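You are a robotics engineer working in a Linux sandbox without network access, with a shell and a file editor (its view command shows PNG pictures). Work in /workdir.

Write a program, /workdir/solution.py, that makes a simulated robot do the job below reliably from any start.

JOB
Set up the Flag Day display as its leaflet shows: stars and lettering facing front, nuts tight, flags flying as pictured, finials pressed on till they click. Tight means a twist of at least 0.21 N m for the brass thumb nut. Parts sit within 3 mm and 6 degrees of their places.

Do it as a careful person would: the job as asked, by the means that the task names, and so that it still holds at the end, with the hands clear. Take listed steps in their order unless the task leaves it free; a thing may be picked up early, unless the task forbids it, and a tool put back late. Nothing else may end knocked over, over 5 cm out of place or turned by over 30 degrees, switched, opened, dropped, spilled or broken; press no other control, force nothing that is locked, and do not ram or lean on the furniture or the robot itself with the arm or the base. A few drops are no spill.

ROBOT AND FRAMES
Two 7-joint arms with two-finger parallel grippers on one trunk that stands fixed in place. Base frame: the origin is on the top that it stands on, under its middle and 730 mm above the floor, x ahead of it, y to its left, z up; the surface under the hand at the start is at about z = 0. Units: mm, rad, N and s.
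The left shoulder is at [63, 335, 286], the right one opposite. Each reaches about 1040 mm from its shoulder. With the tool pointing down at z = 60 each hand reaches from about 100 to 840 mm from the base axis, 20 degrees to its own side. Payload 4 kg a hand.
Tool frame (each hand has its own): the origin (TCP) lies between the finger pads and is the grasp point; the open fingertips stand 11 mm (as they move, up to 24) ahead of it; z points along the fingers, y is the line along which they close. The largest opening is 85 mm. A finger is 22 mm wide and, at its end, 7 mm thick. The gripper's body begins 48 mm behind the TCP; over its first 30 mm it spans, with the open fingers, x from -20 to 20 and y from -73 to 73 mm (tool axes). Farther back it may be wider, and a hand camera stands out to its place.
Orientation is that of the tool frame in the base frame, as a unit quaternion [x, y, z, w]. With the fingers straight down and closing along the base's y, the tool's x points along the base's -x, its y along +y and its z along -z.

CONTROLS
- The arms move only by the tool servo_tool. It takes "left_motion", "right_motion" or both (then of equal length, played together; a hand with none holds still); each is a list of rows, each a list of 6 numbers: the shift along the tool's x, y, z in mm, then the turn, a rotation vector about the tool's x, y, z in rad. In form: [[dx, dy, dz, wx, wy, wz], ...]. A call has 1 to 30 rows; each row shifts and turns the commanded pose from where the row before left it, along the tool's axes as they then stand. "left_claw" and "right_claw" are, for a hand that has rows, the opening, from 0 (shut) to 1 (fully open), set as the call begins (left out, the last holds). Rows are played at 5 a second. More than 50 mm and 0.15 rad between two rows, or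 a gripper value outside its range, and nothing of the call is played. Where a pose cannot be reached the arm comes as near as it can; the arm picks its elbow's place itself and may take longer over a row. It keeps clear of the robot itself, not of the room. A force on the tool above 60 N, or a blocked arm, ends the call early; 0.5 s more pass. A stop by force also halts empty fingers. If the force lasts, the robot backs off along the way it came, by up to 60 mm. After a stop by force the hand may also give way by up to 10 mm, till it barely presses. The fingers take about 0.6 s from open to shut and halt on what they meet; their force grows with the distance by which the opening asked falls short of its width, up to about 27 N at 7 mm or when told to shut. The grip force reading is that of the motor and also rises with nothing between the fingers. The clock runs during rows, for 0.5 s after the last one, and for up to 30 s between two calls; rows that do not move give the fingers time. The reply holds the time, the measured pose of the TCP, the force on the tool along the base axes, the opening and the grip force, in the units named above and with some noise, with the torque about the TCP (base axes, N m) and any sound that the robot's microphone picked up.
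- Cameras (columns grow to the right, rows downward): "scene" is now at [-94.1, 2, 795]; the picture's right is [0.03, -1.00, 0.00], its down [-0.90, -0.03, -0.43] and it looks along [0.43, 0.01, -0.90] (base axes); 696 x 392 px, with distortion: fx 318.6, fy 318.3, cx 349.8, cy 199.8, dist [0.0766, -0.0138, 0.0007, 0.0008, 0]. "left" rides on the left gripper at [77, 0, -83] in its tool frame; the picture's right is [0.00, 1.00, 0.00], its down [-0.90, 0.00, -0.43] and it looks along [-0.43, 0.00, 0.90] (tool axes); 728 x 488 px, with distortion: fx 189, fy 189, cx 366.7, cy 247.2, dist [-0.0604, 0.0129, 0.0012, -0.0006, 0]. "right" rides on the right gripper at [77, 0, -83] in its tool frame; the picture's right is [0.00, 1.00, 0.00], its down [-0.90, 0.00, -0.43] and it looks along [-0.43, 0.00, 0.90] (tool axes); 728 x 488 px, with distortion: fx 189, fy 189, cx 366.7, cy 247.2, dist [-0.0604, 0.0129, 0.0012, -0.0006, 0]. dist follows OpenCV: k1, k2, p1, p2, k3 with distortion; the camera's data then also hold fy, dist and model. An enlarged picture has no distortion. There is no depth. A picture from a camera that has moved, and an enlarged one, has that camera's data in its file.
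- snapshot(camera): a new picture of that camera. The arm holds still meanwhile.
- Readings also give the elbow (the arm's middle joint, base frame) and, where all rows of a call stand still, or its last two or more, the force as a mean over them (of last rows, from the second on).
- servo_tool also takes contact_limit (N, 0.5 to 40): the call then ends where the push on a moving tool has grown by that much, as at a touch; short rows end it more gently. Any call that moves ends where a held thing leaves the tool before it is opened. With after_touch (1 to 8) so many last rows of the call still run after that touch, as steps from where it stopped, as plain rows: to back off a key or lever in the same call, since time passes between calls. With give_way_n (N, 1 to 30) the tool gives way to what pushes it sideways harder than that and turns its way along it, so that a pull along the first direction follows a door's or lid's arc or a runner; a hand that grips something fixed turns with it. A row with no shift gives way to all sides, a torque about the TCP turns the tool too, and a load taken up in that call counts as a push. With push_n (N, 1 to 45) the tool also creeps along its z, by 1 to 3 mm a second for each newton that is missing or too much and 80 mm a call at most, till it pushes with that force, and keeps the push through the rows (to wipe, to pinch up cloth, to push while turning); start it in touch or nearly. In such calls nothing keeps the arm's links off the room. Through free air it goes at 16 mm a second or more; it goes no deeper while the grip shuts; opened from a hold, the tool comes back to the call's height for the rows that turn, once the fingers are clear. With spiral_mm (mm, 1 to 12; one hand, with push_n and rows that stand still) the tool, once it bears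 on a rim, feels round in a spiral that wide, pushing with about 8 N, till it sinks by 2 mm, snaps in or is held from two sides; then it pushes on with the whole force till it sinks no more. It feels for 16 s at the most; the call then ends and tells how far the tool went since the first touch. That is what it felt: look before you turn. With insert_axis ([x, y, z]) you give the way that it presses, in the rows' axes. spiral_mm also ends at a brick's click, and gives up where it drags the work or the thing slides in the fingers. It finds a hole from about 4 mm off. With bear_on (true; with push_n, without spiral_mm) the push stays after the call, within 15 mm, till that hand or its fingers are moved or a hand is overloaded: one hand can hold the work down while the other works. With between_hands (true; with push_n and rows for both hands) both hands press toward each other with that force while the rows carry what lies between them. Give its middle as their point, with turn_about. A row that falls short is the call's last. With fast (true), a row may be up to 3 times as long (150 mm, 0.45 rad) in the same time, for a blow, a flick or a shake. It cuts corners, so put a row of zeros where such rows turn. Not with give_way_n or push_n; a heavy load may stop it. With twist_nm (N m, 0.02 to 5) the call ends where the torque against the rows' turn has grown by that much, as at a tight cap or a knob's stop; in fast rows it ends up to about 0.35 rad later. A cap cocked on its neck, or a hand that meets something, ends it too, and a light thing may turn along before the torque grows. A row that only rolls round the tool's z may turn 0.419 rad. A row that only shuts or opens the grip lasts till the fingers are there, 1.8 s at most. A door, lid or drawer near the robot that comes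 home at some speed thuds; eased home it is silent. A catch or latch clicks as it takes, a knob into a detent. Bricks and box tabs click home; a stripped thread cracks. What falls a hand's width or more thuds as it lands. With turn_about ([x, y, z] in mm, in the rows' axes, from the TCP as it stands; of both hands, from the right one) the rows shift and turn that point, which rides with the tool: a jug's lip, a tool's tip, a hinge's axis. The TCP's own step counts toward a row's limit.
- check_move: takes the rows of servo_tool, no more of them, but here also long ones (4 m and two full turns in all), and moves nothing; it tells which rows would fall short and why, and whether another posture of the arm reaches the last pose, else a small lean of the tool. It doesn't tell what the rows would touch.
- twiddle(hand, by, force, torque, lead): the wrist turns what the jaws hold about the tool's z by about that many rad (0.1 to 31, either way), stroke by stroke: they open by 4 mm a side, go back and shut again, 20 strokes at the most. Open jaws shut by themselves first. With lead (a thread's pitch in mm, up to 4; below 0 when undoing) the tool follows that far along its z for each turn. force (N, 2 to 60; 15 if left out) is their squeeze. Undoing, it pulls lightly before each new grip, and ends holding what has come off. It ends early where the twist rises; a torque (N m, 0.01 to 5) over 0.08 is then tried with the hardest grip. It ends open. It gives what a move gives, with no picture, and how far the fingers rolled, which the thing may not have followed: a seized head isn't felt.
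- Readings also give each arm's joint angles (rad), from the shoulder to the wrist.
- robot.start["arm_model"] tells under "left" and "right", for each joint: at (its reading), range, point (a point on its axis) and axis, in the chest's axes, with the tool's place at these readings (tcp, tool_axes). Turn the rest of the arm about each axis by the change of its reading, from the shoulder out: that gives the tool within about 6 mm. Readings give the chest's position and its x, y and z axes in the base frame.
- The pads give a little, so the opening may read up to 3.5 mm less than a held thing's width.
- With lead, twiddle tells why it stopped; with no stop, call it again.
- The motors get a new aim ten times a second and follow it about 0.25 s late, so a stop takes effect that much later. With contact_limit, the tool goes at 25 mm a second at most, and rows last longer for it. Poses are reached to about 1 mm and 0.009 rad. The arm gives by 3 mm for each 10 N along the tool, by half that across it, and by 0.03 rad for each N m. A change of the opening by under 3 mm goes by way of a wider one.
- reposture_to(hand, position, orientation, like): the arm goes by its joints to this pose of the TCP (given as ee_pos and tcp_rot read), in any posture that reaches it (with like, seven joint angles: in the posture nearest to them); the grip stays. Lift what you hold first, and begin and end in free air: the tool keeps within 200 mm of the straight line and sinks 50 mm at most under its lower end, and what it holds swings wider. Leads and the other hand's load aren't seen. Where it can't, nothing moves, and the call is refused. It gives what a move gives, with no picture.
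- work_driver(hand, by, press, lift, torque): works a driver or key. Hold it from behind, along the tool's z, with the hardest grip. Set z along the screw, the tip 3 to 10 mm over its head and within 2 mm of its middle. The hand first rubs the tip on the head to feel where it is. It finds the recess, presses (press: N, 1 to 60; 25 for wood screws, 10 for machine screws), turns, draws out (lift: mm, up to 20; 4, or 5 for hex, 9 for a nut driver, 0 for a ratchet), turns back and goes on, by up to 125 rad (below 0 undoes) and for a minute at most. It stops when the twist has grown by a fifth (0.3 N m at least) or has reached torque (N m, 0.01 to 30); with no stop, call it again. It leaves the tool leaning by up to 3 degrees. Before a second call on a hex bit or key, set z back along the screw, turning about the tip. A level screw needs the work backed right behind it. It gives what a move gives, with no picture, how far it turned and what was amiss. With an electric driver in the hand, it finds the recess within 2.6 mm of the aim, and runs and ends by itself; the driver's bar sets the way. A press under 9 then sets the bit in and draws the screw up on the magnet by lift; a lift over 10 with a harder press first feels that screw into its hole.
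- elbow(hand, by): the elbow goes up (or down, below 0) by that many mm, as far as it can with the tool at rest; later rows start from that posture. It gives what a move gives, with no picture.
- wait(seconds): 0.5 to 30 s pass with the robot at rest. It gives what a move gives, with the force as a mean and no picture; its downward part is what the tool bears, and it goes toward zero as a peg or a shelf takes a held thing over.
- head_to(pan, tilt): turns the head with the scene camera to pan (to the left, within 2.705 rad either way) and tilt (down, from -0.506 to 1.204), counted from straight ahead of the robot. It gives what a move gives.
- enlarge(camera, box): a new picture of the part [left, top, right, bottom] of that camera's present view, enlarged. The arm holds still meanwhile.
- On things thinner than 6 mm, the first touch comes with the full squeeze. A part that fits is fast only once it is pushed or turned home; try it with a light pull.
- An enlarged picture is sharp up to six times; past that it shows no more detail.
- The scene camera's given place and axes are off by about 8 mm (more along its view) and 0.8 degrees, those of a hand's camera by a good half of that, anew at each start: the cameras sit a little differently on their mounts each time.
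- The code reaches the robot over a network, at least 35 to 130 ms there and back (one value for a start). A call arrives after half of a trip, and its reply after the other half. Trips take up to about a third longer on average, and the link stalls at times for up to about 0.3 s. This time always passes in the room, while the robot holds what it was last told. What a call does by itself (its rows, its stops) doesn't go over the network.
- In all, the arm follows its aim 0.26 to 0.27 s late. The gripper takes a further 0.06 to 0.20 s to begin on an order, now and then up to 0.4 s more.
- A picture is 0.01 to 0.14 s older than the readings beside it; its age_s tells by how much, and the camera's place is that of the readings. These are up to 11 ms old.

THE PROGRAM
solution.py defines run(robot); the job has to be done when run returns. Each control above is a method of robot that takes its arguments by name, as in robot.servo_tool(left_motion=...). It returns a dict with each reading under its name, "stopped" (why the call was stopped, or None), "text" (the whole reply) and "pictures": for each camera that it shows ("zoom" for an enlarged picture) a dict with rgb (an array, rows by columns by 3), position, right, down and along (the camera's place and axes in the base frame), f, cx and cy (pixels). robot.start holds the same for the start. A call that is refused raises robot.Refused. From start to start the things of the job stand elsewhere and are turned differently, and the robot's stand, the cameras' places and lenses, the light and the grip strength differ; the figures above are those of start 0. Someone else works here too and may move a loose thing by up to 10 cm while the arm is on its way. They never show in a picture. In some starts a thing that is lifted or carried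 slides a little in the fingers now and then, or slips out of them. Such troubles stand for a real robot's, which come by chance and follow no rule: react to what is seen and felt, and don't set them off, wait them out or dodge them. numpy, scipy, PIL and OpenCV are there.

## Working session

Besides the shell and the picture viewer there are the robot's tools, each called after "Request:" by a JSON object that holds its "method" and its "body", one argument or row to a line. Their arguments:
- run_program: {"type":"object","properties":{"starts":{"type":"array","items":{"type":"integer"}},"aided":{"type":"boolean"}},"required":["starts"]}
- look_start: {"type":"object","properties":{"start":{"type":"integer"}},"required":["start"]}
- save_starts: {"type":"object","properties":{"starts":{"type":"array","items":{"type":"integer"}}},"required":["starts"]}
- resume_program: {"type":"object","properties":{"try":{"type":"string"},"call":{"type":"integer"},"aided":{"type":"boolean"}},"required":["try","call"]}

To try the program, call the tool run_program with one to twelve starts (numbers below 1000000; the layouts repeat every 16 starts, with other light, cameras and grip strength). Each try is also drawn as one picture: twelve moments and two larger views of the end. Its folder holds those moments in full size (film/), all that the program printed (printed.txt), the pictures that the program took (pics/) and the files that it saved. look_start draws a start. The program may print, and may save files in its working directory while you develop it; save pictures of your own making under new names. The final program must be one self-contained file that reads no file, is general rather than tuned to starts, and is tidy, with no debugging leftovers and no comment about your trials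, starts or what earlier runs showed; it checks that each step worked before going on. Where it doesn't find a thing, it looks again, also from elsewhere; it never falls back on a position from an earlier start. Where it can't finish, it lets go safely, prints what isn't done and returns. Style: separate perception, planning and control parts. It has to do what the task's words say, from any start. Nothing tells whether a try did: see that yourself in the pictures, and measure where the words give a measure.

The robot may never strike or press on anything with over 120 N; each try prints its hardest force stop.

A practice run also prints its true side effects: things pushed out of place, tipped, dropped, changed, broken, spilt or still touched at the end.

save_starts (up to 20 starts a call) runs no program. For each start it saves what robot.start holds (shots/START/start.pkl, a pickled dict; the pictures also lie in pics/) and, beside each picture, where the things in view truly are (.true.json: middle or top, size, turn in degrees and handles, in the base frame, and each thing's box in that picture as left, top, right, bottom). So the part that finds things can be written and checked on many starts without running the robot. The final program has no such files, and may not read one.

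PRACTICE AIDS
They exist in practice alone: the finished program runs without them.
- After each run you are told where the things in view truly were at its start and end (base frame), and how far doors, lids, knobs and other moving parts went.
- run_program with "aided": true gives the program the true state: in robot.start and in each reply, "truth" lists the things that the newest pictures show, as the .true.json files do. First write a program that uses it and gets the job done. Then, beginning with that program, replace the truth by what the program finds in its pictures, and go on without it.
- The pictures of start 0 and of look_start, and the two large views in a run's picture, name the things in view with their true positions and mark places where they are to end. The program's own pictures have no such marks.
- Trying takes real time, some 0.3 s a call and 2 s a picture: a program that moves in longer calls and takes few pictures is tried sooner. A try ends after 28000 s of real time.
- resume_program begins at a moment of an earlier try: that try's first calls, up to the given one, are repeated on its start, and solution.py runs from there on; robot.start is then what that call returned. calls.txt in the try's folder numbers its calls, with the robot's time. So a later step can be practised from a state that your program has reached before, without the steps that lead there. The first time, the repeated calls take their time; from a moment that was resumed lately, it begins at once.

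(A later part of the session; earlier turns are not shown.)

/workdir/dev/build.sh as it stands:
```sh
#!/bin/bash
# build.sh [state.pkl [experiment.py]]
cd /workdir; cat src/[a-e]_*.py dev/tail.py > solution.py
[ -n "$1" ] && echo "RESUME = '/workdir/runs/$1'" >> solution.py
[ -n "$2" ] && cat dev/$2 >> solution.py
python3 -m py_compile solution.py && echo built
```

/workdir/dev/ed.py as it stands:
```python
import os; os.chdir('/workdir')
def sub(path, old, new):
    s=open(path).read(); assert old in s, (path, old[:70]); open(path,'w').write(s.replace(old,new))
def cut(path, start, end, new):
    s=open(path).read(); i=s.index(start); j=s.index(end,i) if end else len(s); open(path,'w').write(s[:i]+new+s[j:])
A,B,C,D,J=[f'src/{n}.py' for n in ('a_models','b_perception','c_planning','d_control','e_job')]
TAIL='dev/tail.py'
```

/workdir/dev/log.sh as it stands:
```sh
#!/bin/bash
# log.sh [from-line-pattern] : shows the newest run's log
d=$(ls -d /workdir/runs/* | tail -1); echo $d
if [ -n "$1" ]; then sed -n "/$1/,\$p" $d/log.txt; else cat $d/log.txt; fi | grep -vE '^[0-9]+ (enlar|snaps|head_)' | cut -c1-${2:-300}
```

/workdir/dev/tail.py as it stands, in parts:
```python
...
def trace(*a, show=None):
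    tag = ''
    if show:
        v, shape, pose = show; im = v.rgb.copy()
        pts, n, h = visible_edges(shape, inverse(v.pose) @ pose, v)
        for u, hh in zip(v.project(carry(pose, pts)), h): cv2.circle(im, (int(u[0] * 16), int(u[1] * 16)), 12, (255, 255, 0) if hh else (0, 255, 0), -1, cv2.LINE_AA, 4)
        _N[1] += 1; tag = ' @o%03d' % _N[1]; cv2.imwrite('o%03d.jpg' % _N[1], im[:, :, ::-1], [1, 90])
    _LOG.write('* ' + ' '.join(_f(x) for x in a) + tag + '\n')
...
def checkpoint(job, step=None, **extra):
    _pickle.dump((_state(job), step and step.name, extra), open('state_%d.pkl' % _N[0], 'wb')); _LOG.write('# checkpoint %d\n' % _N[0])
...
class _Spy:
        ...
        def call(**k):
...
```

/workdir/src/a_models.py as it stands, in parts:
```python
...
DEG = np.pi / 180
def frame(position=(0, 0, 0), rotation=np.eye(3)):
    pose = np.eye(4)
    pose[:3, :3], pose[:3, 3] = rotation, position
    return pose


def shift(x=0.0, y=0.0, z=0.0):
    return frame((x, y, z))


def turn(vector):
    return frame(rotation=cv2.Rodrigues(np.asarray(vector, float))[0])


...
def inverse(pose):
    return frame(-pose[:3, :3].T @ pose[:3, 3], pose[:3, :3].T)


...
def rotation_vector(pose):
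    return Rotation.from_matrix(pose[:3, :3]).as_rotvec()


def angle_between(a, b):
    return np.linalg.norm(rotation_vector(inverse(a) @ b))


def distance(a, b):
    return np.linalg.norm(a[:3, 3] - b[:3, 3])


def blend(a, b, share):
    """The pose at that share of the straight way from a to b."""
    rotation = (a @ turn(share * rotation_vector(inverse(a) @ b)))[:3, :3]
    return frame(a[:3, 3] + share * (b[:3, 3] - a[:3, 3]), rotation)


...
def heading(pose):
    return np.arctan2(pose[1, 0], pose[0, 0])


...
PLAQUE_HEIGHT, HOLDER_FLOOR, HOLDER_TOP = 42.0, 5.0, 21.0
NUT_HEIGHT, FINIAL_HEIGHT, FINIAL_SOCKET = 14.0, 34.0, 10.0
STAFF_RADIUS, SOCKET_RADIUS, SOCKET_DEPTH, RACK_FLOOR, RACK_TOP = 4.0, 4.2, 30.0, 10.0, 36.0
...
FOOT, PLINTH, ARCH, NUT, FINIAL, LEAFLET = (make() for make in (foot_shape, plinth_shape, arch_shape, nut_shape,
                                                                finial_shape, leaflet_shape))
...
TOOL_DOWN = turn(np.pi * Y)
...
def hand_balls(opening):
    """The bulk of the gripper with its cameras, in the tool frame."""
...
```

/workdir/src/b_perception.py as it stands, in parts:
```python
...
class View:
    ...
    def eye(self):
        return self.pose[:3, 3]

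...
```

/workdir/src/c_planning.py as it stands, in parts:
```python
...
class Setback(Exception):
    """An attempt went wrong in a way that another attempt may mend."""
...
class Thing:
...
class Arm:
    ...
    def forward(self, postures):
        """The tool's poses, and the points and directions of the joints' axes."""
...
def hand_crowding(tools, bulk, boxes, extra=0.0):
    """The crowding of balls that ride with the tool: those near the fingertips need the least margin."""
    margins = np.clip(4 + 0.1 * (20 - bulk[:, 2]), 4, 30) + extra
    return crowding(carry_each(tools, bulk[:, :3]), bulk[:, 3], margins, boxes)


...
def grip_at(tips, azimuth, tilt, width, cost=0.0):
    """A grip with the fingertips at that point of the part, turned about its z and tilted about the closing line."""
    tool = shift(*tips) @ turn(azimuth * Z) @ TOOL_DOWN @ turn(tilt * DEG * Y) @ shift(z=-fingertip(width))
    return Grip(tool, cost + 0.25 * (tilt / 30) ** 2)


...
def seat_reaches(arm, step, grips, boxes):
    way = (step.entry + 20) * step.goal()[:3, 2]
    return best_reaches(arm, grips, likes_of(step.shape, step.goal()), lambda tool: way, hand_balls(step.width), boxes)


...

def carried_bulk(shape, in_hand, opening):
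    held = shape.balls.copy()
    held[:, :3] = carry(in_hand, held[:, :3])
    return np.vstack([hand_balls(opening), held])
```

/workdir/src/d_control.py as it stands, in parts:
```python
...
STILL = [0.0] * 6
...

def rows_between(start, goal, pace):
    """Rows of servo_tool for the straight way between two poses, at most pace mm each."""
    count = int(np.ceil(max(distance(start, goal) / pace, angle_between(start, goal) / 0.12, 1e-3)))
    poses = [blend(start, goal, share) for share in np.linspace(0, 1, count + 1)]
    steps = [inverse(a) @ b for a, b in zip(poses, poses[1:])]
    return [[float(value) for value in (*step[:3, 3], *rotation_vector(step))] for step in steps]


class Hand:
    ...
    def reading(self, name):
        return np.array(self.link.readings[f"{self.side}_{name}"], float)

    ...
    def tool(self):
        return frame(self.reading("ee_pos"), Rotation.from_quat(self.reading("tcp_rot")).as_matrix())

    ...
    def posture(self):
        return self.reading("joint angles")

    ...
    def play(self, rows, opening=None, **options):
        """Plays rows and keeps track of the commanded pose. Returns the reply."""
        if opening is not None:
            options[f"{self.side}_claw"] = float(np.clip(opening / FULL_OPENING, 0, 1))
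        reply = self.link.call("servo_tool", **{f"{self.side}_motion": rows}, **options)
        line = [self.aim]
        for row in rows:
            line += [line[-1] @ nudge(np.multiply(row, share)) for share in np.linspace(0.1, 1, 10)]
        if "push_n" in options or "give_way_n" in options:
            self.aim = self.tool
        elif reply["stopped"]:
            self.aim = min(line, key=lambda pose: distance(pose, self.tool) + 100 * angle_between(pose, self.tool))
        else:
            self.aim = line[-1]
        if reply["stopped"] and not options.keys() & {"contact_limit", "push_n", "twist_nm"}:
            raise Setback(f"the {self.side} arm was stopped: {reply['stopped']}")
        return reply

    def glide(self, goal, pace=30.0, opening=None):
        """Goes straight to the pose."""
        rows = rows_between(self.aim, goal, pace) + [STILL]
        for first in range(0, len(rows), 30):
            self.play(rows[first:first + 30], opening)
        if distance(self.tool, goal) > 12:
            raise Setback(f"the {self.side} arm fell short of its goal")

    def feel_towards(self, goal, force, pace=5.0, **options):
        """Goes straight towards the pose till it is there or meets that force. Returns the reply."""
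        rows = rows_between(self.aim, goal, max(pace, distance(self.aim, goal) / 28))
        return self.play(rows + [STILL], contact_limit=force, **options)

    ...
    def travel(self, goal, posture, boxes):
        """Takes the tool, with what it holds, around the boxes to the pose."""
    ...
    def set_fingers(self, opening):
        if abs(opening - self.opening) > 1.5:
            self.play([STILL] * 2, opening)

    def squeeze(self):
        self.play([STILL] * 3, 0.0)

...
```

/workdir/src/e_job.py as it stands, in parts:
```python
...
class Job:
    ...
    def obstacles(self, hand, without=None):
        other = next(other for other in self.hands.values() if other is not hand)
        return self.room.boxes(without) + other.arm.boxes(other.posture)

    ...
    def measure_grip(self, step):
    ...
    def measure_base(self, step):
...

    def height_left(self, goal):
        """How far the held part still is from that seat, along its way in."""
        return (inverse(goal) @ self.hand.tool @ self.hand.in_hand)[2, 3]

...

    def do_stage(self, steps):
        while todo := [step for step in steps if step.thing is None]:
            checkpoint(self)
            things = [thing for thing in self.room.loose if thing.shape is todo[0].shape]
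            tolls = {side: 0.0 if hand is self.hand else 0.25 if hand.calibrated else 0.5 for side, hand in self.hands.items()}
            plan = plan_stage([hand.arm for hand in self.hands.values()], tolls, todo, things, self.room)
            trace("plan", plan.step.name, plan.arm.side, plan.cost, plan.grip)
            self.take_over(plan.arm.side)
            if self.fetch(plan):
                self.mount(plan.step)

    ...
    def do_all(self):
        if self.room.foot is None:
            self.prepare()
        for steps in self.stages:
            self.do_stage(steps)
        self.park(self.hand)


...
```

Request:
{"method": "resume_program", "body": {
  "try": "017_start0",
  "call": 113
}}

```text
start 0: the program ran to its end; ended at 286 s after 18 calls; force stops 0; side effects: fan nut1 is still touched; picture: runs/019_start0/film.png
truly, at the start (base frame, mm): cast iron foot middle [348.0, -69.0, 27.0], turned -102.0 degrees; red plinth middle [265.0, 150.0, 6.0], turned -8.0 degrees; starred arch middle [235.0, 265.0, 32.0], turned 169.0 degrees; red-staffed tin flag middle [223.0, -399.0, 84.0], turned -66.0 degrees; blue-staffed tin flag middle [326.0, -353.0, 91.0], turned -66.0 degrees; white-staffed tin flag middle [428.0, -307.0, 99.0], turned -66.0 degrees; blue-staffed tin flag middle [377.0, -330.0, 91.0], turned -66.0 degrees; red-staffed tin flag middle [274.0, -376.0, 84.0], turned -66.0 degrees; flag day plaque middle [482.0, -39.0, 26.0], turned -79.0 degrees; gilt finial middle [220.0, 73.0, 17.0], turned -150.0 degrees; gilt finial middle [184.0, -49.0, 17.0], turned 157.0 degrees; gilt finial middle [206.0, 6.0, 17.0], turned 161.0 degrees; gilt finial middle [202.0, -91.0, 17.0], turned 179.0 degrees; gilt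 finial middle [230.0, -45.0, 17.0], turned -150.0 degrees; brass thumb nut middle [490.0, 74.0, 7.0], turned -176.0 degrees; brass thumb nut middle [487.0, -169.0, 7.0], turned -169.0 degrees
truly, at the end (base frame, mm): cast iron foot middle [348.0, -69.0, 27.0], turned -103.0 degrees; red plinth middle [359.0, -71.0, 24.0], turned 78.0 degrees; starred arch middle [359.0, -72.0, 62.0], turned -103.0 degrees; red-staffed tin flag middle [223.0, -399.0, 84.0], turned -66.0 degrees; blue-staffed tin flag middle [326.0, -353.0, 91.0], turned -66.0 degrees; white-staffed tin flag middle [428.0, -307.0, 99.0], turned -66.0 degrees; blue-staffed tin flag middle [377.0, -330.0, 91.0], turned -66.0 degrees; red-staffed tin flag middle [274.0, -376.0, 84.0], turned -66.0 degrees; flag day plaque middle [482.0, -39.0, 26.0], turned -79.0 degrees; gilt finial middle [220.0, 73.0, 17.0], turned -150.0 degrees; gilt finial middle [184.0, -49.0, 17.0], turned 157.0 degrees; gilt finial middle [206.0, 6.0, 17.0], turned 161.0 degrees; gilt finial middle [202.0, -91.0, 17.0], turned 179.0 degrees; gilt finial middle [230.0, -45.0, 17.0], turned -150.0 degrees; brass thumb nut middle [381.0, 24.0, 51.0], turned 5.0 degrees; brass thumb nut middle [487.0, -169.0, 7.0], turned -169.0 degrees
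```

```bash
cd /workdir && dev/log.sh "" 400
```

```text
/workdir/runs/019_start0
114 servo {claw: 0.42} 4r[0.0 0.0 -3.0] r t258 p[379.7 23.5 71.0] F[-0.4 0.1 -0.8] w36.7 g0 
115 servo {claw: 0.0} 3r0 r t260 p[380.2 24.0 71.0] F[2.0 -0.3 0.4] w27.8 g27 
* sq <380.20 24.00 71.00 | 179.64 0.74 -164.49> [0.05, -0.03, 0.01] 1.77 real 9.76
116 servo {'twist_nm': 0.15} 27r0 r t261 p[380.1 24.3 71.0] F[-0.3 0.5 -0.7] w27.3 g27  row 4 (right hand): the torque grew by the amount asked; the commanded pose is now the measured one
* fwd <380.10 24.30 71.00 | 179.61 0.29 164.60> [0.0, 0.02, 0.01] 1.31 real 12.87
117 servo  4r0 r t263 p[380.1 24.3 71.0] F[0.1 0.4 0.7] w27.3 g27 
* still <380.10 24.30 71.00 | 179.61 0.30 164.71> [-0.09, 0.05, -0.01] 1.31 real 15.56
118 servo  5r0 r t264 p[380.2 24.3 70.9] F[0.1 0.3 -1.0] w27.6 g27 
* fine <380.20 24.30 70.90 | 179.60 0.28 160.55> [-0.02, -0.06, 0.21] 1.25 real 18.46
119 servo  5r0 r t266 p[380.4 24.3 70.8] F[-1.8 -1.0 1.0] w27.6 g26 
* fine <380.40 24.30 70.80 | 179.73 0.18 155.76> [-0.04, 0.11, 0.04] 1.18 real 21.45
120 servo  5r0 r t268 p[381.3 23.9 70.9] F[1.4 -0.4 0.2] w28.0 g27 
* fine <381.30 23.90 70.90 | 179.69 0.28 151.15> [0.06, -0.08, 0.13] 1.11 real 24.34
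121 servo  5r0 r t269 p[380.0 24.1 70.9] F[3.1 0.1 0.4] w28.0 g27 
* fine <380.00 24.10 70.90 | 179.54 0.34 146.75> [-0.02, -0.01, 0.05] 1.04 real 27.49
122 servo  5r0 r t271 p[379.6 24.4 70.9] F[0.9 3.5 -0.1] w27.4 g27 
* fine <379.60 24.40 70.90 | 179.35 0.14 141.93> [-0.08, 0.03, -0.03] 0.97 real 31.27
123 servo  5r0 r t272 p[380.3 23.8 70.9] F[1.2 3.7 0.2] w27.2 g27 
* fine <380.30 23.80 70.90 | 179.34 0.11 137.29> [-0.08, 0.04, -0.03] 0.91 real 34.76
124 servo  5r0 r t274 p[380.4 23.7 70.9] F[0.1 -0.3 -0.2] w26.8 g27 
* fine <380.40 23.70 70.90 | 179.44 0.13 132.61> [0.04, -0.03, -0.08] 0.84 real 38.00
125 servo  5r0 r t276 p[380.5 23.7 70.8] F[0.4 -0.5 -0.7] w26.0 g26 
* fine <380.50 23.70 70.80 | 179.59 0.06 128.05> [0.02, -0.07, 0.14] 0.78 real 41.37
126 servo  5r0 r t277 p[380.3 24.0 70.8] F[0.2 -2.7 0.2] w26.0 g27 
* fine <380.30 24.00 70.80 | 179.64 0.20 123.95> [-0.14, -0.03, 0.22] 0.72 real 45.03
127 servo  5r0 r t279 p[380.3 24.0 70.8] F[-1.0 -4.2 1.9] w26.0 g27 
* fine <380.30 24.00 70.80 | 179.69 0.08 119.33> [-0.05, -0.05, 0.33] 0.65 real 48.57
128 servo  5r0 r t280 p[380.2 24.2 70.8] F[-0.1 1.1 0.3] w26.3 g27 
* fine <380.20 24.20 70.80 | 179.65 -0.09 115.01> [-0.05, 0.15, 0.2] 0.59 real 52.12
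129 servo  5r0 r t283 p[380.3 24.0 70.8] F[1.4 0.1 -3.4] w27.1 g27 
* fine <380.30 24.00 70.80 | 179.65 -0.10 110.36> [-0.02, 0.04, 0.12] 0.52 real 56.95
130 servo  5r0 r t284 p[380.3 24.1 71.1] F[0.2 0.4 -2.1] w27.6 g27 
* fine <380.30 24.10 71.10 | 179.82 -0.14 105.69> [-0.04, 0.04, 0.2] 0.46 real 59.86
131 servo  5r0 r t286 p[380.7 24.4 71.5] F[1.1 0.3 -5.4] w27.6 g27 
* fine <380.70 24.40 71.50 | 179.82 -0.15 101.12> [0.03, 0.05, 0.17] 0.40 real 63.76
END real 64 s
```

```bash
cd /workdir/dev; cat > x1.py <<'E'
def nut_truth(job):
    r = job.link.call('snapshot', camera=job.hand.side); t = r['truth']
    t = t['things'] if isinstance(t, dict) and 'things' in t else t
    return [(x['centre'], x['yaw']) for x in t if 'nut' in x['name'] and x['centre'][2] > 30]
def experiment(job, step, goal):
    h = job.hand; h.aim = h.tool
    h.play([STILL] * 2 + [[0, 0, -3, 0, 0, 0], STILL], 36.0); h.squeeze()
    for k in range(22):
        h.play([[0, 0, 0, 0, 0, 0.1]] * (6 if k < 1 else 2) + [STILL] * 2); T = [h.reading('torque')[2]]
        for j in range(3): job.link.call('wait', seconds=0.5); T.append(h.reading('torque')[2])
        trace('yaw %.1f' % (heading(h.tool) / DEG), np.array(T), h.opening, h.reading('force'), nut_truth(job))
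E
./build.sh 017_start0/state_113.pkl x1.py
```

```text
built
```

Request:
{"method": "resume_program", "body": {
  "try": "017_start0",
  "call": 113,
  "aided": true
}}

```text
start 0: the program ran to its end; ended at 368 s after 112 calls; force stops 0; side effects: fan nut1 is still touched; picture: runs/020_start0/film.png
truly, at the start (base frame, mm): cast iron foot middle [348.0, -69.0, 27.0], turned -102.0 degrees; red plinth middle [265.0, 150.0, 6.0], turned -8.0 degrees; starred arch middle [235.0, 265.0, 32.0], turned 169.0 degrees; red-staffed tin flag middle [223.0, -399.0, 84.0], turned -66.0 degrees; blue-staffed tin flag middle [326.0, -353.0, 91.0], turned -66.0 degrees; white-staffed tin flag middle [428.0, -307.0, 99.0], turned -66.0 degrees; blue-staffed tin flag middle [377.0, -330.0, 91.0], turned -66.0 degrees; red-staffed tin flag middle [274.0, -376.0, 84.0], turned -66.0 degrees; flag day plaque middle [482.0, -39.0, 26.0], turned -79.0 degrees; gilt finial middle [220.0, 73.0, 17.0], turned -150.0 degrees; gilt finial middle [184.0, -49.0, 17.0], turned 157.0 degrees; gilt finial middle [206.0, 6.0, 17.0], turned 161.0 degrees; gilt finial middle [202.0, -91.0, 17.0], turned 179.0 degrees; gilt finial middle [230.0, -45.0, 17.0], turned -150.0 degrees; brass thumb nut middle [490.0, 74.0, 7.0], turned -176.0 degrees; brass thumb nut middle [487.0, -169.0, 7.0], turned -169.0 degrees
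truly, at the end (base frame, mm): cast iron foot middle [348.0, -69.0, 27.0], turned -103.0 degrees; red plinth middle [359.0, -71.0, 24.0], turned 78.0 degrees; starred arch middle [359.0, -72.0, 62.0], turned -103.0 degrees; red-staffed tin flag middle [223.0, -399.0, 84.0], turned -66.0 degrees; blue-staffed tin flag middle [326.0, -353.0, 91.0], turned -66.0 degrees; white-staffed tin flag middle [428.0, -307.0, 99.0], turned -66.0 degrees; blue-staffed tin flag middle [377.0, -330.0, 91.0], turned -66.0 degrees; red-staffed tin flag middle [274.0, -376.0, 84.0], turned -66.0 degrees; flag day plaque middle [482.0, -39.0, 26.0], turned -79.0 degrees; gilt finial middle [220.0, 73.0, 17.0], turned -150.0 degrees; gilt finial middle [184.0, -49.0, 17.0], turned 157.0 degrees; gilt finial middle [206.0, 6.0, 17.0], turned 161.0 degrees; gilt finial middle [202.0, -91.0, 17.0], turned 179.0 degrees; gilt finial middle [230.0, -45.0, 17.0], turned -150.0 degrees; brass thumb nut middle [381.0, 24.0, 51.0], turned 3.0 degrees; brass thumb nut middle [487.0, -169.0, 7.0], turned -169.0 degrees
```

```bash
cd /workdir && dev/log.sh "" 400 | grep -vE "^[0-9]+ (servo|wait) .*g2[67] $"
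```

```text
/workdir/runs/020_start0
114 servo {claw: 0.42} 4r[0.0 0.0 -3.0] r t258 p[379.9 23.9 71.2] F[-0.4 0.1 -0.8] w36.7 g0 
* yaw 161.2 [0.11, 0.07, 0.1, 0.1] 27.60 [0.6, -0.1, 0.0] [([381.0, 24.0, 51.0], 19.0)]
* yaw 149.7 [0.08, 0.06, 0.0, 0.02] 28.00 [1.0, 2.6, -0.4] [([381.0, 24.0, 51.0], 18.0)]
* yaw 137.8 [-0.05, -0.13, -0.07, -0.08] 26.60 [1.8, 3.1, 0.3] [([381.0, 24.0, 51.0], 19.0)]
* yaw 126.8 [0.17, 0.11, 0.19, 0.06] 26.20 [1.2, 1.3, -0.1] [([381.0, 24.0, 51.0], 15.0)]
* yaw 115.5 [0.28, 0.2, 0.23, 0.15] 26.40 [2.8, 1.2, 0.4] [([381.0, 24.0, 51.0], 6.0)]
* yaw 103.8 [0.08, 0.16, 0.19, 0.14] 27.80 [-0.4, -0.4, 1.7] [([381.0, 24.0, 51.0], 5.0)]
* yaw 91.9 [0.0, 0.08, -0.08, 0.09] 27.90 [-0.7, -1.5, 1.4] [([381.0, 24.0, 51.0], 5.0)]
* yaw 80.7 [-0.1, -0.06, -0.09, -0.09] 26.70 [-3.0, 1.2, 0.1] [([381.0, 24.0, 51.0], 6.0)]
* yaw 69.6 [0.26, 0.25, 0.25, 0.21] 26.40 [-3.0, -1.8, 0.1] [([381.0, 24.0, 51.0], 5.0)]
* yaw 58.0 [0.22, 0.2, 0.2, 0.12] 27.80 [0.1, 0.7, 0.2] [([381.0, 24.0, 51.0], 5.0)]
* yaw 46.3 [0.09, 0.05, -0.04, -0.03] 28.40 [-0.4, 0.0, 0.3] [([381.0, 24.0, 51.0], 5.0)]
* yaw 34.9 [-0.22, -0.05, -0.14, -0.04] 26.70 [-0.4, 3.2, 0.2] [([381.0, 24.0, 51.0], 5.0)]
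* yaw 24.1 [0.27, 0.23, 0.25, 0.17] 26.40 [-3.1, 1.3, -0.2] [([381.0, 24.0, 51.0], 4.0)]
* yaw 12.4 [0.22, 0.15, 0.22, 0.11] 27.60 [-2.3, 2.3, 0.2] [([381.0, 24.0, 51.0], 4.0)]
* yaw 0.8 [0.04, 0.1, -0.01, -0.07] 28.00 [-0.9, 4.3, 0.5] [([381.0, 24.0, 51.0], 4.0)]
* yaw -11.1 [-0.08, -0.21, -0.21, -0.13] 26.80 [0.4, 2.1, -0.3] [([381.0, 24.0, 51.0], 4.0)]
* yaw -22.3 [0.24, 0.15, 0.14, 0.16] 26.50 [-0.2, -1.3, 3.5] [([381.0, 24.0, 51.0], 3.0)]
* yaw -33.4 [0.17, 0.17, 0.11, 0.12] 27.70 [1.1, 2.4, 3.3] [([381.0, 24.0, 51.0], 3.0)]
* yaw -45.5 [0.07, 0.01, -0.02, -0.05] 28.30 [0.9, 1.0, 1.2] [([381.0, 24.0, 51.0], 3.0)]
* yaw -56.8 [-0.09, -0.14, -0.13, -0.08] 26.80 [-1.1, 1.8, 0.7] [([381.0, 24.0, 51.0], 3.0)]
* yaw -67.8 [0.23, 0.31, 0.18, 0.2] 26.60 [-1.3, -2.0, 0.6] [([381.0, 24.0, 51.0], 3.0)]
* yaw -79.3 [0.28, 0.11, 0.16, 0.2] 27.50 [-3.8, -1.5, 4.0] [([381.0, 24.0, 51.0], 3.0)]
END real 254 s
```

```bash
cd /workdir/dev; grep -o "w2[0-9.]* g[0-9]*" ../runs/018_start0/log.txt | tr '\n' ' '; cat > x1.py <<'E'
def nut_truth(job):
    r = job.link.call('snapshot', camera=job.hand.side); t = r['truth']
    t = t['things'] if isinstance(t, dict) and 'things' in t else t
    return [x['yaw'] for x in t if 'nut' in x['name'] and x['centre'][2] > 30]
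def experiment(job, step, goal):
    h = job.hand; h.aim = h.tool; yaw = heading(h.tool)
    def at(z, dx=0.0, a=0.0): return shift(380.4, 24.1, 43.7 + z) @ turn((yaw - np.pi - a) * Z) @ TOOL_DOWN @ shift(dx, 0, -23.9)
    def trial(name, z, rate, dx=0.0, loosen=True, **opt):
        h.set_fingers(36); h.glide(at(z, dx), 10); h.squeeze()
        ab = dict(turn_about=[-dx, 0.0, 0.0]) if dx else {}
        if loosen: job.link.call('servo_tool', right_motion=[[0, 0, 0, 0, 0, -0.2]] * 4 + [STILL], **ab); y0 = nut_truth(job)
        else: y0 = None
        n = int(2.8 / rate)
        job.link.call('servo_tool', right_motion=[[0, 0, 0, 0, 0, rate]] * n + [STILL], **ab, **opt); h.aim = h.tool
        trace(name, y0, nut_truth(job), h.reading('torque'))
    trial('first', 3.5, 0.1, loosen=False)
    trial('z3.5 slow', 3.5, 0.1)
    trial('z1.5 slow', 1.5, 0.1)
    trial('z6 slow', 6, 0.1)
    trial('z2.5 fast', 2.5, 0.4)
    trial('z2.5 dx4', 2.5, 0.12, 4.0)
    h.set_fingers(36); h.glide(at(2.5), 10)
    job.link.call("twiddle", hand=h.side, by=3, force=60, torque=0.6); trace('twiddle', nut_truth(job))
E
./build.sh 017_start0/state_113.pkl x1.py
```

```text
w27.1 g27 w27.1 g27 w27.1 g27 w27.1 g27 w27.1 g27 w27.1 g27 w27.1 g27 w27.1 g27 w27.1 g27 w27.1 g27 w27.8 g27 w27.8 g27 w27.8 g26 w27.8 g27 w28.1 g27 w28.1 g26 built
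```

Request:
{"method": "resume_program", "body": {
  "try": "017_start0",
  "call": 113,
  "aided": true
}}

```text
start 0: the program ran to its end; ended at 356 s after 44 calls; force stops 0; side effects: none; picture: runs/021_start0/film.png
truly, at the start (base frame, mm): cast iron foot middle [348.0, -69.0, 27.0], turned -102.0 degrees; red plinth middle [265.0, 150.0, 6.0], turned -8.0 degrees; starred arch middle [235.0, 265.0, 32.0], turned 169.0 degrees; red-staffed tin flag middle [223.0, -399.0, 84.0], turned -66.0 degrees; blue-staffed tin flag middle [326.0, -353.0, 91.0], turned -66.0 degrees; white-staffed tin flag middle [428.0, -307.0, 99.0], turned -66.0 degrees; blue-staffed tin flag middle [377.0, -330.0, 91.0], turned -66.0 degrees; red-staffed tin flag middle [274.0, -376.0, 84.0], turned -66.0 degrees; flag day plaque middle [482.0, -39.0, 26.0], turned -79.0 degrees; gilt finial middle [220.0, 73.0, 17.0], turned -150.0 degrees; gilt finial middle [184.0, -49.0, 17.0], turned 157.0 degrees; gilt finial middle [206.0, 6.0, 17.0], turned 161.0 degrees; gilt finial middle [202.0, -91.0, 17.0], turned 179.0 degrees; gilt finial middle [230.0, -45.0, 17.0], turned -150.0 degrees; brass thumb nut middle [490.0, 74.0, 7.0], turned -176.0 degrees; brass thumb nut middle [487.0, -169.0, 7.0], turned -169.0 degrees
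truly, at the end (base frame, mm): cast iron foot middle [348.0, -69.0, 27.0], turned -103.0 degrees; red plinth middle [359.0, -71.0, 24.0], turned 78.0 degrees; starred arch middle [359.0, -72.0, 62.0], turned -103.0 degrees; red-staffed tin flag middle [223.0, -399.0, 84.0], turned -66.0 degrees; blue-staffed tin flag middle [326.0, -353.0, 91.0], turned -66.0 degrees; white-staffed tin flag middle [428.0, -307.0, 99.0], turned -66.0 degrees; blue-staffed tin flag middle [377.0, -330.0, 91.0], turned -66.0 degrees; red-staffed tin flag middle [274.0, -376.0, 84.0], turned -66.0 degrees; flag day plaque middle [482.0, -39.0, 26.0], turned -79.0 degrees; gilt finial middle [220.0, 73.0, 17.0], turned -150.0 degrees; gilt finial middle [184.0, -49.0, 17.0], turned 157.0 degrees; gilt finial middle [206.0, 6.0, 17.0], turned 161.0 degrees; gilt finial middle [202.0, -91.0, 17.0], turned 179.0 degrees; gilt finial middle [230.0, -45.0, 17.0], turned -150.0 degrees; brass thumb nut middle [381.0, 24.0, 51.0], turned -1.0 degrees; brass thumb nut middle [487.0, -169.0, 7.0], turned -169.0 degrees
```

```bash
cd /workdir && dev/log.sh "" 400 | grep -vE "^[0-9]+ (servo|wait) .*g[0-9]+ $"
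```

```text
/workdir/runs/021_start0
* first None [4.0] [-0.01, 0.05, 0.05]
* z3.5 slow [38.0] [7.0] [-0.03, 0.02, -0.01]
* z1.5 slow [39.0] [1.0] [0.04, -0.09, -0.04]
* z6 slow [1.0] [1.0] [0.03, 0.02, 0.07]
* z2.5 fast [1.0] [0.0] [-0.03, 0.07, 0.07]
* z2.5 dx4 [0.0] [-1.0] [0.02, 0.09, 0.04]
156 twidd {'by': 3 'force': 60 'torque': 0.6} r t356 p[379.2 24.0 72.4] F[-0.4 -1.1 0.4] w40.3 g0  fingers rolled=3.002 strokes=2
* twiddle [-1.0]
END real 173 s
```

```bash
cd /workdir/dev; python3 - <<'E'
s=open('x1.py').read()
i=s.index("    trial('first'")
s=s[:i]+'''    trial('z2 slow', 2, 0.1, loosen=False)
    trial('z2 slow', 2, 0.1, loosen=False)
    trial('z2 fast', 2, 0.4, loosen=False)
    trial('z2 fast', 2, 0.4, loosen=False)
    trial('z2 vfast', 2, 0.44, loosen=False, fast=True)
    trial('z0 slow', -0.5, 0.1, loosen=False)
    trial('z-2 slow', -2.5, 0.1, loosen=False)
'''
open('x1.py','w').write(s)
E
./build.sh 017_start0/state_113.pkl x1.py
```

```text
built
```

Request:
{"method": "resume_program", "body": {
  "try": "017_start0",
  "call": 113,
  "aided": true
}}

```text
start 0: the program ran to its end; ended at 345 s after 35 calls; force stops 0; side effects: fan arch is still touched; fan nut1 is still touched; picture: runs/022_start0/film.png
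truly, at the start (base frame, mm): cast iron foot middle [348.0, -69.0, 27.0], turned -102.0 degrees; red plinth middle [265.0, 150.0, 6.0], turned -8.0 degrees; starred arch middle [235.0, 265.0, 32.0], turned 169.0 degrees; red-staffed tin flag middle [223.0, -399.0, 84.0], turned -66.0 degrees; blue-staffed tin flag middle [326.0, -353.0, 91.0], turned -66.0 degrees; white-staffed tin flag middle [428.0, -307.0, 99.0], turned -66.0 degrees; blue-staffed tin flag middle [377.0, -330.0, 91.0], turned -66.0 degrees; red-staffed tin flag middle [274.0, -376.0, 84.0], turned -66.0 degrees; flag day plaque middle [482.0, -39.0, 26.0], turned -79.0 degrees; gilt finial middle [220.0, 73.0, 17.0], turned -150.0 degrees; gilt finial middle [184.0, -49.0, 17.0], turned 157.0 degrees; gilt finial middle [206.0, 6.0, 17.0], turned 161.0 degrees; gilt finial middle [202.0, -91.0, 17.0], turned 179.0 degrees; gilt finial middle [230.0, -45.0, 17.0], turned -150.0 degrees; brass thumb nut middle [490.0, 74.0, 7.0], turned -176.0 degrees; brass thumb nut middle [487.0, -169.0, 7.0], turned -169.0 degrees
truly, at the end (base frame, mm): cast iron foot middle [348.0, -69.0, 27.0], turned -103.0 degrees; red plinth middle [359.0, -71.0, 24.0], turned 78.0 degrees; starred arch middle [359.0, -72.0, 62.0], turned -103.0 degrees; red-staffed tin flag middle [223.0, -399.0, 84.0], turned -66.0 degrees; blue-staffed tin flag middle [326.0, -353.0, 91.0], turned -66.0 degrees; white-staffed tin flag middle [428.0, -307.0, 99.0], turned -66.0 degrees; blue-staffed tin flag middle [377.0, -330.0, 91.0], turned -66.0 degrees; red-staffed tin flag middle [274.0, -376.0, 84.0], turned -66.0 degrees; flag day plaque middle [482.0, -39.0, 26.0], turned -79.0 degrees; gilt finial middle [220.0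, 73.0, 17.0], turned -150.0 degrees; gilt finial middle [184.0, -49.0, 17.0], turned 157.0 degrees; gilt finial middle [206.0, 6.0, 17.0], turned 161.0 degrees; gilt finial middle [202.0, -91.0, 17.0], turned 179.0 degrees; gilt finial middle [230.0, -45.0, 17.0], turned -150.0 degrees; brass thumb nut middle [381.0, 24.0, 51.0], turned -51.0 degrees; brass thumb nut middle [487.0, -169.0, 7.0], turned -169.0 degrees
```

```bash
cd /workdir && dev/log.sh "" 400 | grep -vE "^[0-9]+ (servo|wait) .*g0 $"
```

```text
/workdir/runs/022_start0
116 servo {claw: 0.0} 3r0 r t260 p[381.3 24.5 69.0] F[-0.1 2.9 0.3] w27.6 g27 
117 servo  28r0 r t267 p[380.3 24.2 67.9] F[-2.7 1.8 -0.1] w27.6 g26 
* z2 slow None [3.0] [-0.03, -0.03, -0.03]
121 servo {claw: 0.0} 3r0 r t276 p[381.2 24.7 70.7] F[0.1 -0.8 1.0] w27.2 g27 
122 servo  28r0 r t283 p[380.8 24.3 70.9] F[-1.6 1.9 0.0] w27.3 g27 
* z2 slow None [2.0] [0.0, -0.04, 0.08]
126 servo {claw: 0.0} 3r0 r t291 p[380.8 24.6 69.6] F[-0.1 1.0 0.2] w27.2 g27 
127 servo  7r0 r t293 p[380.2 23.9 68.5] F[-2.3 0.4 -0.8] w27.2 g26 
* z2 fast None [-1.0] [0.03, 0.07, 0.02]
131 servo {claw: 0.0} 3r0 r t301 p[381.7 24.8 71.2] F[0.2 2.8 0.7] w27.1 g27 
132 servo  7r0 r t304 p[380.1 23.4 71.7] F[-1.1 -1.7 2.9] w27.0 g27 
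* z2 fast None [-1.0] [0.04, 0.1, 0.19]
136 servo {claw: 0.0} 3r0 r t312 p[381.6 24.5 69.3] F[-0.4 1.8 0.4] w26.6 g26 
137 servo {'fast': True} 7r0 r t315 p[380.8 25.0 68.4] F[-0.7 1.3 -0.2] w28.1 g27 
* z2 vfast None [-2.0] [0.1, 0.01, 0.06]
141 servo {claw: 0.0} 3r0 r t324 p[381.4 24.5 67.9] F[0.7 1.8 2.3] w26.7 g27 
142 servo  28r0 r t330 p[380.6 24.1 67.6] F[-1.1 1.4 3.7] w27.3 g27 
* z0 slow None [-36.0] [-0.05, -0.06, -0.02]
145 servo  24r[0.06 -0.13 2.5] r t338 p[380.5 24.8 66.7] F[-0.7 0.4 6.5] w36.4 g1 
146 servo {claw: 0.0} 3r0 r t339 p[381.6 24.7 67.6] F[-0.9 -1.2 8.4] w27.2 g27 
147 servo  28r0 r t345 p[381.3 24.9 67.5] F[-1.3 1.4 6.7] w27.9 g28 
* z-2 slow None [-51.0] [0.02, 0.01, 0.23]
END real 176 s
```

```bash
cd /workdir/dev; python3 - <<'E'
from ed import *
sub(A,"NUT_HEIGHT, FINIAL_HEIGHT, FINIAL_SOCKET = 14.0, 34.0, 10.0","NUT_HEIGHT, THREAD_LENGTH, THREAD_PITCH, TIGHT = 14.0, 7.3, 1.0, 0.21\nFINIAL_HEIGHT, FINIAL_SOCKET = 34.0, 10.0")
sub(C,'''def carried_bulk(''','''def free_roll(arm, posture, bulk, boxes):
    """How far the hand can roll back (below zero) and forth about its z from that posture."""
    ends = []
    for sense in (-1, 1):
        rolls = sense * np.arange(0, 2.7 + sense * posture[6], 0.1)
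        tools = arm.forward(posture[None])[0][0] @ np.array([turn(roll * Z) for roll in rolls])
        blocked = np.flatnonzero(hand_crowding(tools, bulk, boxes) > 0.35)
        ends.append(rolls[max(blocked[0] - 1, 0)] if len(blocked) else rolls[-1])
    return ends


def carried_bulk(''')
sub(D,'''def rows_between(start, goal, pace):
    """Rows of servo_tool for the straight way between two poses, at most pace mm each."""
    count = int(np.ceil(max(distance(start, goal) / pace, angle_between(start, goal) / 0.12, 1e-3)))
    poses = [blend(start, goal, share) for share in np.linspace(0, 1, count + 1)]
    steps = [inverse(a) @ b for a, b in zip(poses, poses[1:])]
    return [[float(value) for value in (*step[:3, 3], *rotation_vector(step))] for step in steps]
''','''def rows_through(poses):
    """Rows of servo_tool that lead from the first pose through the others."""
    steps = [inverse(a) @ b for a, b in zip(poses, poses[1:])]
    return [[float(value) for value in (*step[:3, 3], *rotation_vector(step))] for step in steps]


def rows_between(start, goal, pace):
    """Rows for the straight way between two poses, at most pace mm each."""
    count = int(np.ceil(max(distance(start, goal) / pace, angle_between(start, goal) / 0.12, 1e-3)))
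    return rows_through([blend(start, goal, share) for share in np.linspace(0, 1, count + 1)])


def rolling_rows(angle, sink=0.0, pace=0.41):
    """Rows that roll the tool about its z while it goes along it."""
    count = max(1, int(np.ceil(abs(angle) / pace)))
    return [[0.0, 0.0, float(sink / count), 0.0, 0.0, float(angle / count)]] * count
''')
sub(D,'''        if "push_n" in options or "give_way_n" in options:''','''        if "push_n" in options or "give_way_n" in options or "twist_nm" in options and reply["stopped"]:''')
cut(J,'    def height_left','    def do_stage','''    def offset(self, goal):
        """Where the held part is, in the frame of its seat."""
        return inverse(goal) @ self.hand.tool @ self.hand.in_hand

    def enter(self, goal, mouth, depth):
        """Feels the held part into the mouth, which lies that high over its seat, and that much deeper."""
        hand, correction = self.hand, np.eye(4)

        def tool_at(height):
            return goal @ shift(z=height) @ correction @ inverse(hand.in_hand)

        hand.glide(tool_at(mouth + 3), 8.0)
        for attempt in range(8):
            hand.feel_towards(tool_at(mouth - depth - 2.5), 3.0, 0.8)
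            offset = self.offset(goal)
            trace("enter", offset)
            if offset[2, 3] < mouth - depth:
                return
            correction = shift(*(-0.6 * offset[:2, 3])) @ (np.eye(4) if attempt % 2 else correction)
            hand.glide(tool_at(offset[2, 3] + 1.5))
        raise Setback("the part does not go in")

    def slide_home(self, goal, beyond=2.5):
        hand = self.hand
        for attempt in range(4):
            if self.offset(goal)[2, 3] > 6:
                hand.feel_towards(goal @ shift(z=3) @ inverse(hand.in_hand), 6.0, 2.5)
            hand.feel_towards(goal @ shift(z=-beyond) @ inverse(hand.in_hand), 4.0, 0.8)
            trace("home", self.offset(goal))
            if self.offset(goal)[2, 3] < 1.5:
                return
        raise Setback("the part sticks")

    def screw_down(self, step, goal):
        """Turns the nut, which is held on the start of its thread, stroke by stroke till it is tight."""
        hand, lead = self.hand, THREAD_PITCH / (2 * np.pi)
        back, forth = free_roll(hand.arm, hand.posture, hand_balls(step.width + 9) + (0, 0, -3, 0), self.obstacles(hand))
        trace("roll", back, forth)
        first = [goal @ shift(z=THREAD_LENGTH - 0.5 - lead * roll) @ turn(-roll * Z) @ inverse(hand.in_hand)
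                 for roll in np.arange(0, min(forth, 3.0) + 0.01, 0.13)]
        hand.play(rows_through([hand.aim] + first))
        turned = roll = 0.13 * (len(first) - 1)
        hand.load, seated = None, False
        for stroke in range(int(75 / (forth - back)) + 3):
            height = 0.0 if seated else max(THREAD_LENGTH - lead * turned, 0.0)
            start = goal @ shift(z=height) @ turn(-back * Z) @ grip_at((0, 0, 2.3), 0, 0, step.width).tool
            rows = rolling_rows(back - roll)
            there = hand.aim @ turn((back - roll) * Z)
            hand.play([STILL] * 2 + rows + rows_between(there, start, 5.0), step.width + 8)
            if seated:
                hand.squeeze()
                twists = []
                for _ in range(int(min(2.4, forth - back) / 0.15)):
                    hand.play(rolling_rows(0.15), 0.0)
                    twists.append(-hand.reading("torque") @ hand.tool[:3, 2])
                trace("twists", np.array(twists))
                if max(twists) > TIGHT:
                    return
                roll, seated = back + 0.15 * len(twists), False
            else:
                reply = hand.play([STILL] * 3 + rolling_rows(forth - back, min(height, lead * (forth - back))), 0.0, twist_nm=0.16)
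                roll = back + (-heading(inverse(goal @ turn(-back * Z)) @ hand.tool @ TOOL_DOWN) + 0.3) % (2 * np.pi) - 0.3
                turned, seated = turned + roll - back, bool(reply["stopped"])
                trace("stroke", turned, hand.posture, hand.reading("elbow"))
        raise Setback("the nut does not get tight")

    def mount(self, step):
        hand = self.hand
        reach = seat_reaches(hand.arm, step, [inverse(hand.in_hand)], self.obstacles(hand))[0]
        like = inverse(step.goal()) @ reach.part
        hand.travel(reach.hover, reach.posture, self.obstacles(hand))
        self.measure_grip(step)
        self.measure_base(step)
        goal = step.goal() @ like
        checkpoint(self, step=step, goal=goal)
        self.insert(step, goal)

    def insert(self, step, goal):
        hand = self.hand
        self.enter(goal, step.entry, 1.3 if step.shape is NUT else 3.5)
        if step.shape is NUT:
            self.screw_down(step, goal)
        else:
            self.slide_home(goal, 2.5 if step.shape in (PLINTH, ARCH) else 14)
        hand.set_fingers(step.width + 5)
        hand.load = None
        hand.glide(frame(55 * goal[:3, 2]) @ hand.aim, 12.0)
        step.thing = Thing(step.shape, step.goal())
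        self.room.mounted.append(step.thing)

''')
E
cat > x1.py <<'E'
def experiment(job, step, goal):
    job.measure_grip(step); job.insert(step, goal); job.stages[2].remove(job.stages[2][1]); job.do_all()
E
./build.sh 015_start0/state_71.pkl x1.py
```

```text
built
```

Request:
{"method": "resume_program", "body": {
  "try": "015_start0",
  "call": 71
}}

```text
start 0: the program ran to its end; ended at 286 s after 58 calls; force stops 0; side effects: fan plaque is still touched; picture: runs/023_start0/film.png
truly, at the start (base frame, mm): cast iron foot middle [348.0, -69.0, 27.0], turned -102.0 degrees; red plinth middle [265.0, 150.0, 6.0], turned -8.0 degrees; starred arch middle [235.0, 265.0, 32.0], turned 169.0 degrees; red-staffed tin flag middle [223.0, -399.0, 84.0], turned -66.0 degrees; blue-staffed tin flag middle [326.0, -353.0, 91.0], turned -66.0 degrees; white-staffed tin flag middle [428.0, -307.0, 99.0], turned -66.0 degrees; blue-staffed tin flag middle [377.0, -330.0, 91.0], turned -66.0 degrees; red-staffed tin flag middle [274.0, -376.0, 84.0], turned -66.0 degrees; flag day plaque middle [482.0, -39.0, 26.0], turned -79.0 degrees; gilt finial middle [220.0, 73.0, 17.0], turned -150.0 degrees; gilt finial middle [184.0, -49.0, 17.0], turned 157.0 degrees; gilt finial middle [206.0, 6.0, 17.0], turned 161.0 degrees; gilt finial middle [202.0, -91.0, 17.0], turned 179.0 degrees; gilt finial middle [230.0, -45.0, 17.0], turned -150.0 degrees; brass thumb nut middle [490.0, 74.0, 7.0], turned -176.0 degrees; brass thumb nut middle [487.0, -169.0, 7.0], turned -169.0 degrees
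truly, at the end (base frame, mm): cast iron foot middle [348.0, -69.0, 27.0], turned -102.0 degrees; red plinth middle [359.0, -71.0, 24.0], turned 78.0 degrees; starred arch middle [359.0, -72.0, 62.0], turned -102.0 degrees; red-staffed tin flag middle [223.0, -399.0, 84.0], turned -66.0 degrees; blue-staffed tin flag middle [326.0, -353.0, 91.0], turned -66.0 degrees; blue-staffed tin flag middle [377.0, -330.0, 91.0], turned -66.0 degrees; red-staffed tin flag middle [274.0, -376.0, 84.0], turned -66.0 degrees; flag day plaque middle [308.0, -62.0, 33.0], turned -103.0 degrees; gilt finial middle [220.0, 73.0, 17.0], turned -150.0 degrees; gilt finial middle [184.0, -49.0, 17.0], turned 157.0 degrees; gilt finial middle [206.0, 6.0, 17.0], turned 161.0 degrees; gilt finial middle [202.0, -91.0, 17.0], turned 179.0 degrees; gilt finial middle [230.0, -45.0, 17.0], turned -150.0 degrees; brass thumb nut middle [381.0, 24.0, 51.0], turned 147.0 degrees; brass thumb nut middle [487.0, -169.0, 7.0], turned -169.0 degrees; slotted oak rest middle [482.0, -39.0, 8.0], turned -79.0 degrees
~~~~^^
  File "solution.py", line 1653, in do_all
    self.do_stage(steps)
    ~~~~~~~~~~~~~^^^^^^^
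  File "solution.py", line 1638, in do_stage
    self.mount(plan.step)
    ~~~~~~~~~~^^^^^^^^^^^
  File "solution.py", line 1614, in mount
    self.insert(step, goal)
    ~~~~~~~~~~~^^^^^^^^^^^^
  File "solution.py", line 1622, in insert
    self.slide_home(goal, 2.5 if step.shape in (PLINTH, ARCH) else 14)
    ~~~~~~~~~~~~~~~^^^^^^^^^^^^^^^^^^^^^^^^^^^^^^^^^^^^^^^^^^^^^^^^^^^
  File "solution.py", line 1570, in slide_home
    raise Setback("the part sticks")
<run_path>.Setback: the part sticks
```

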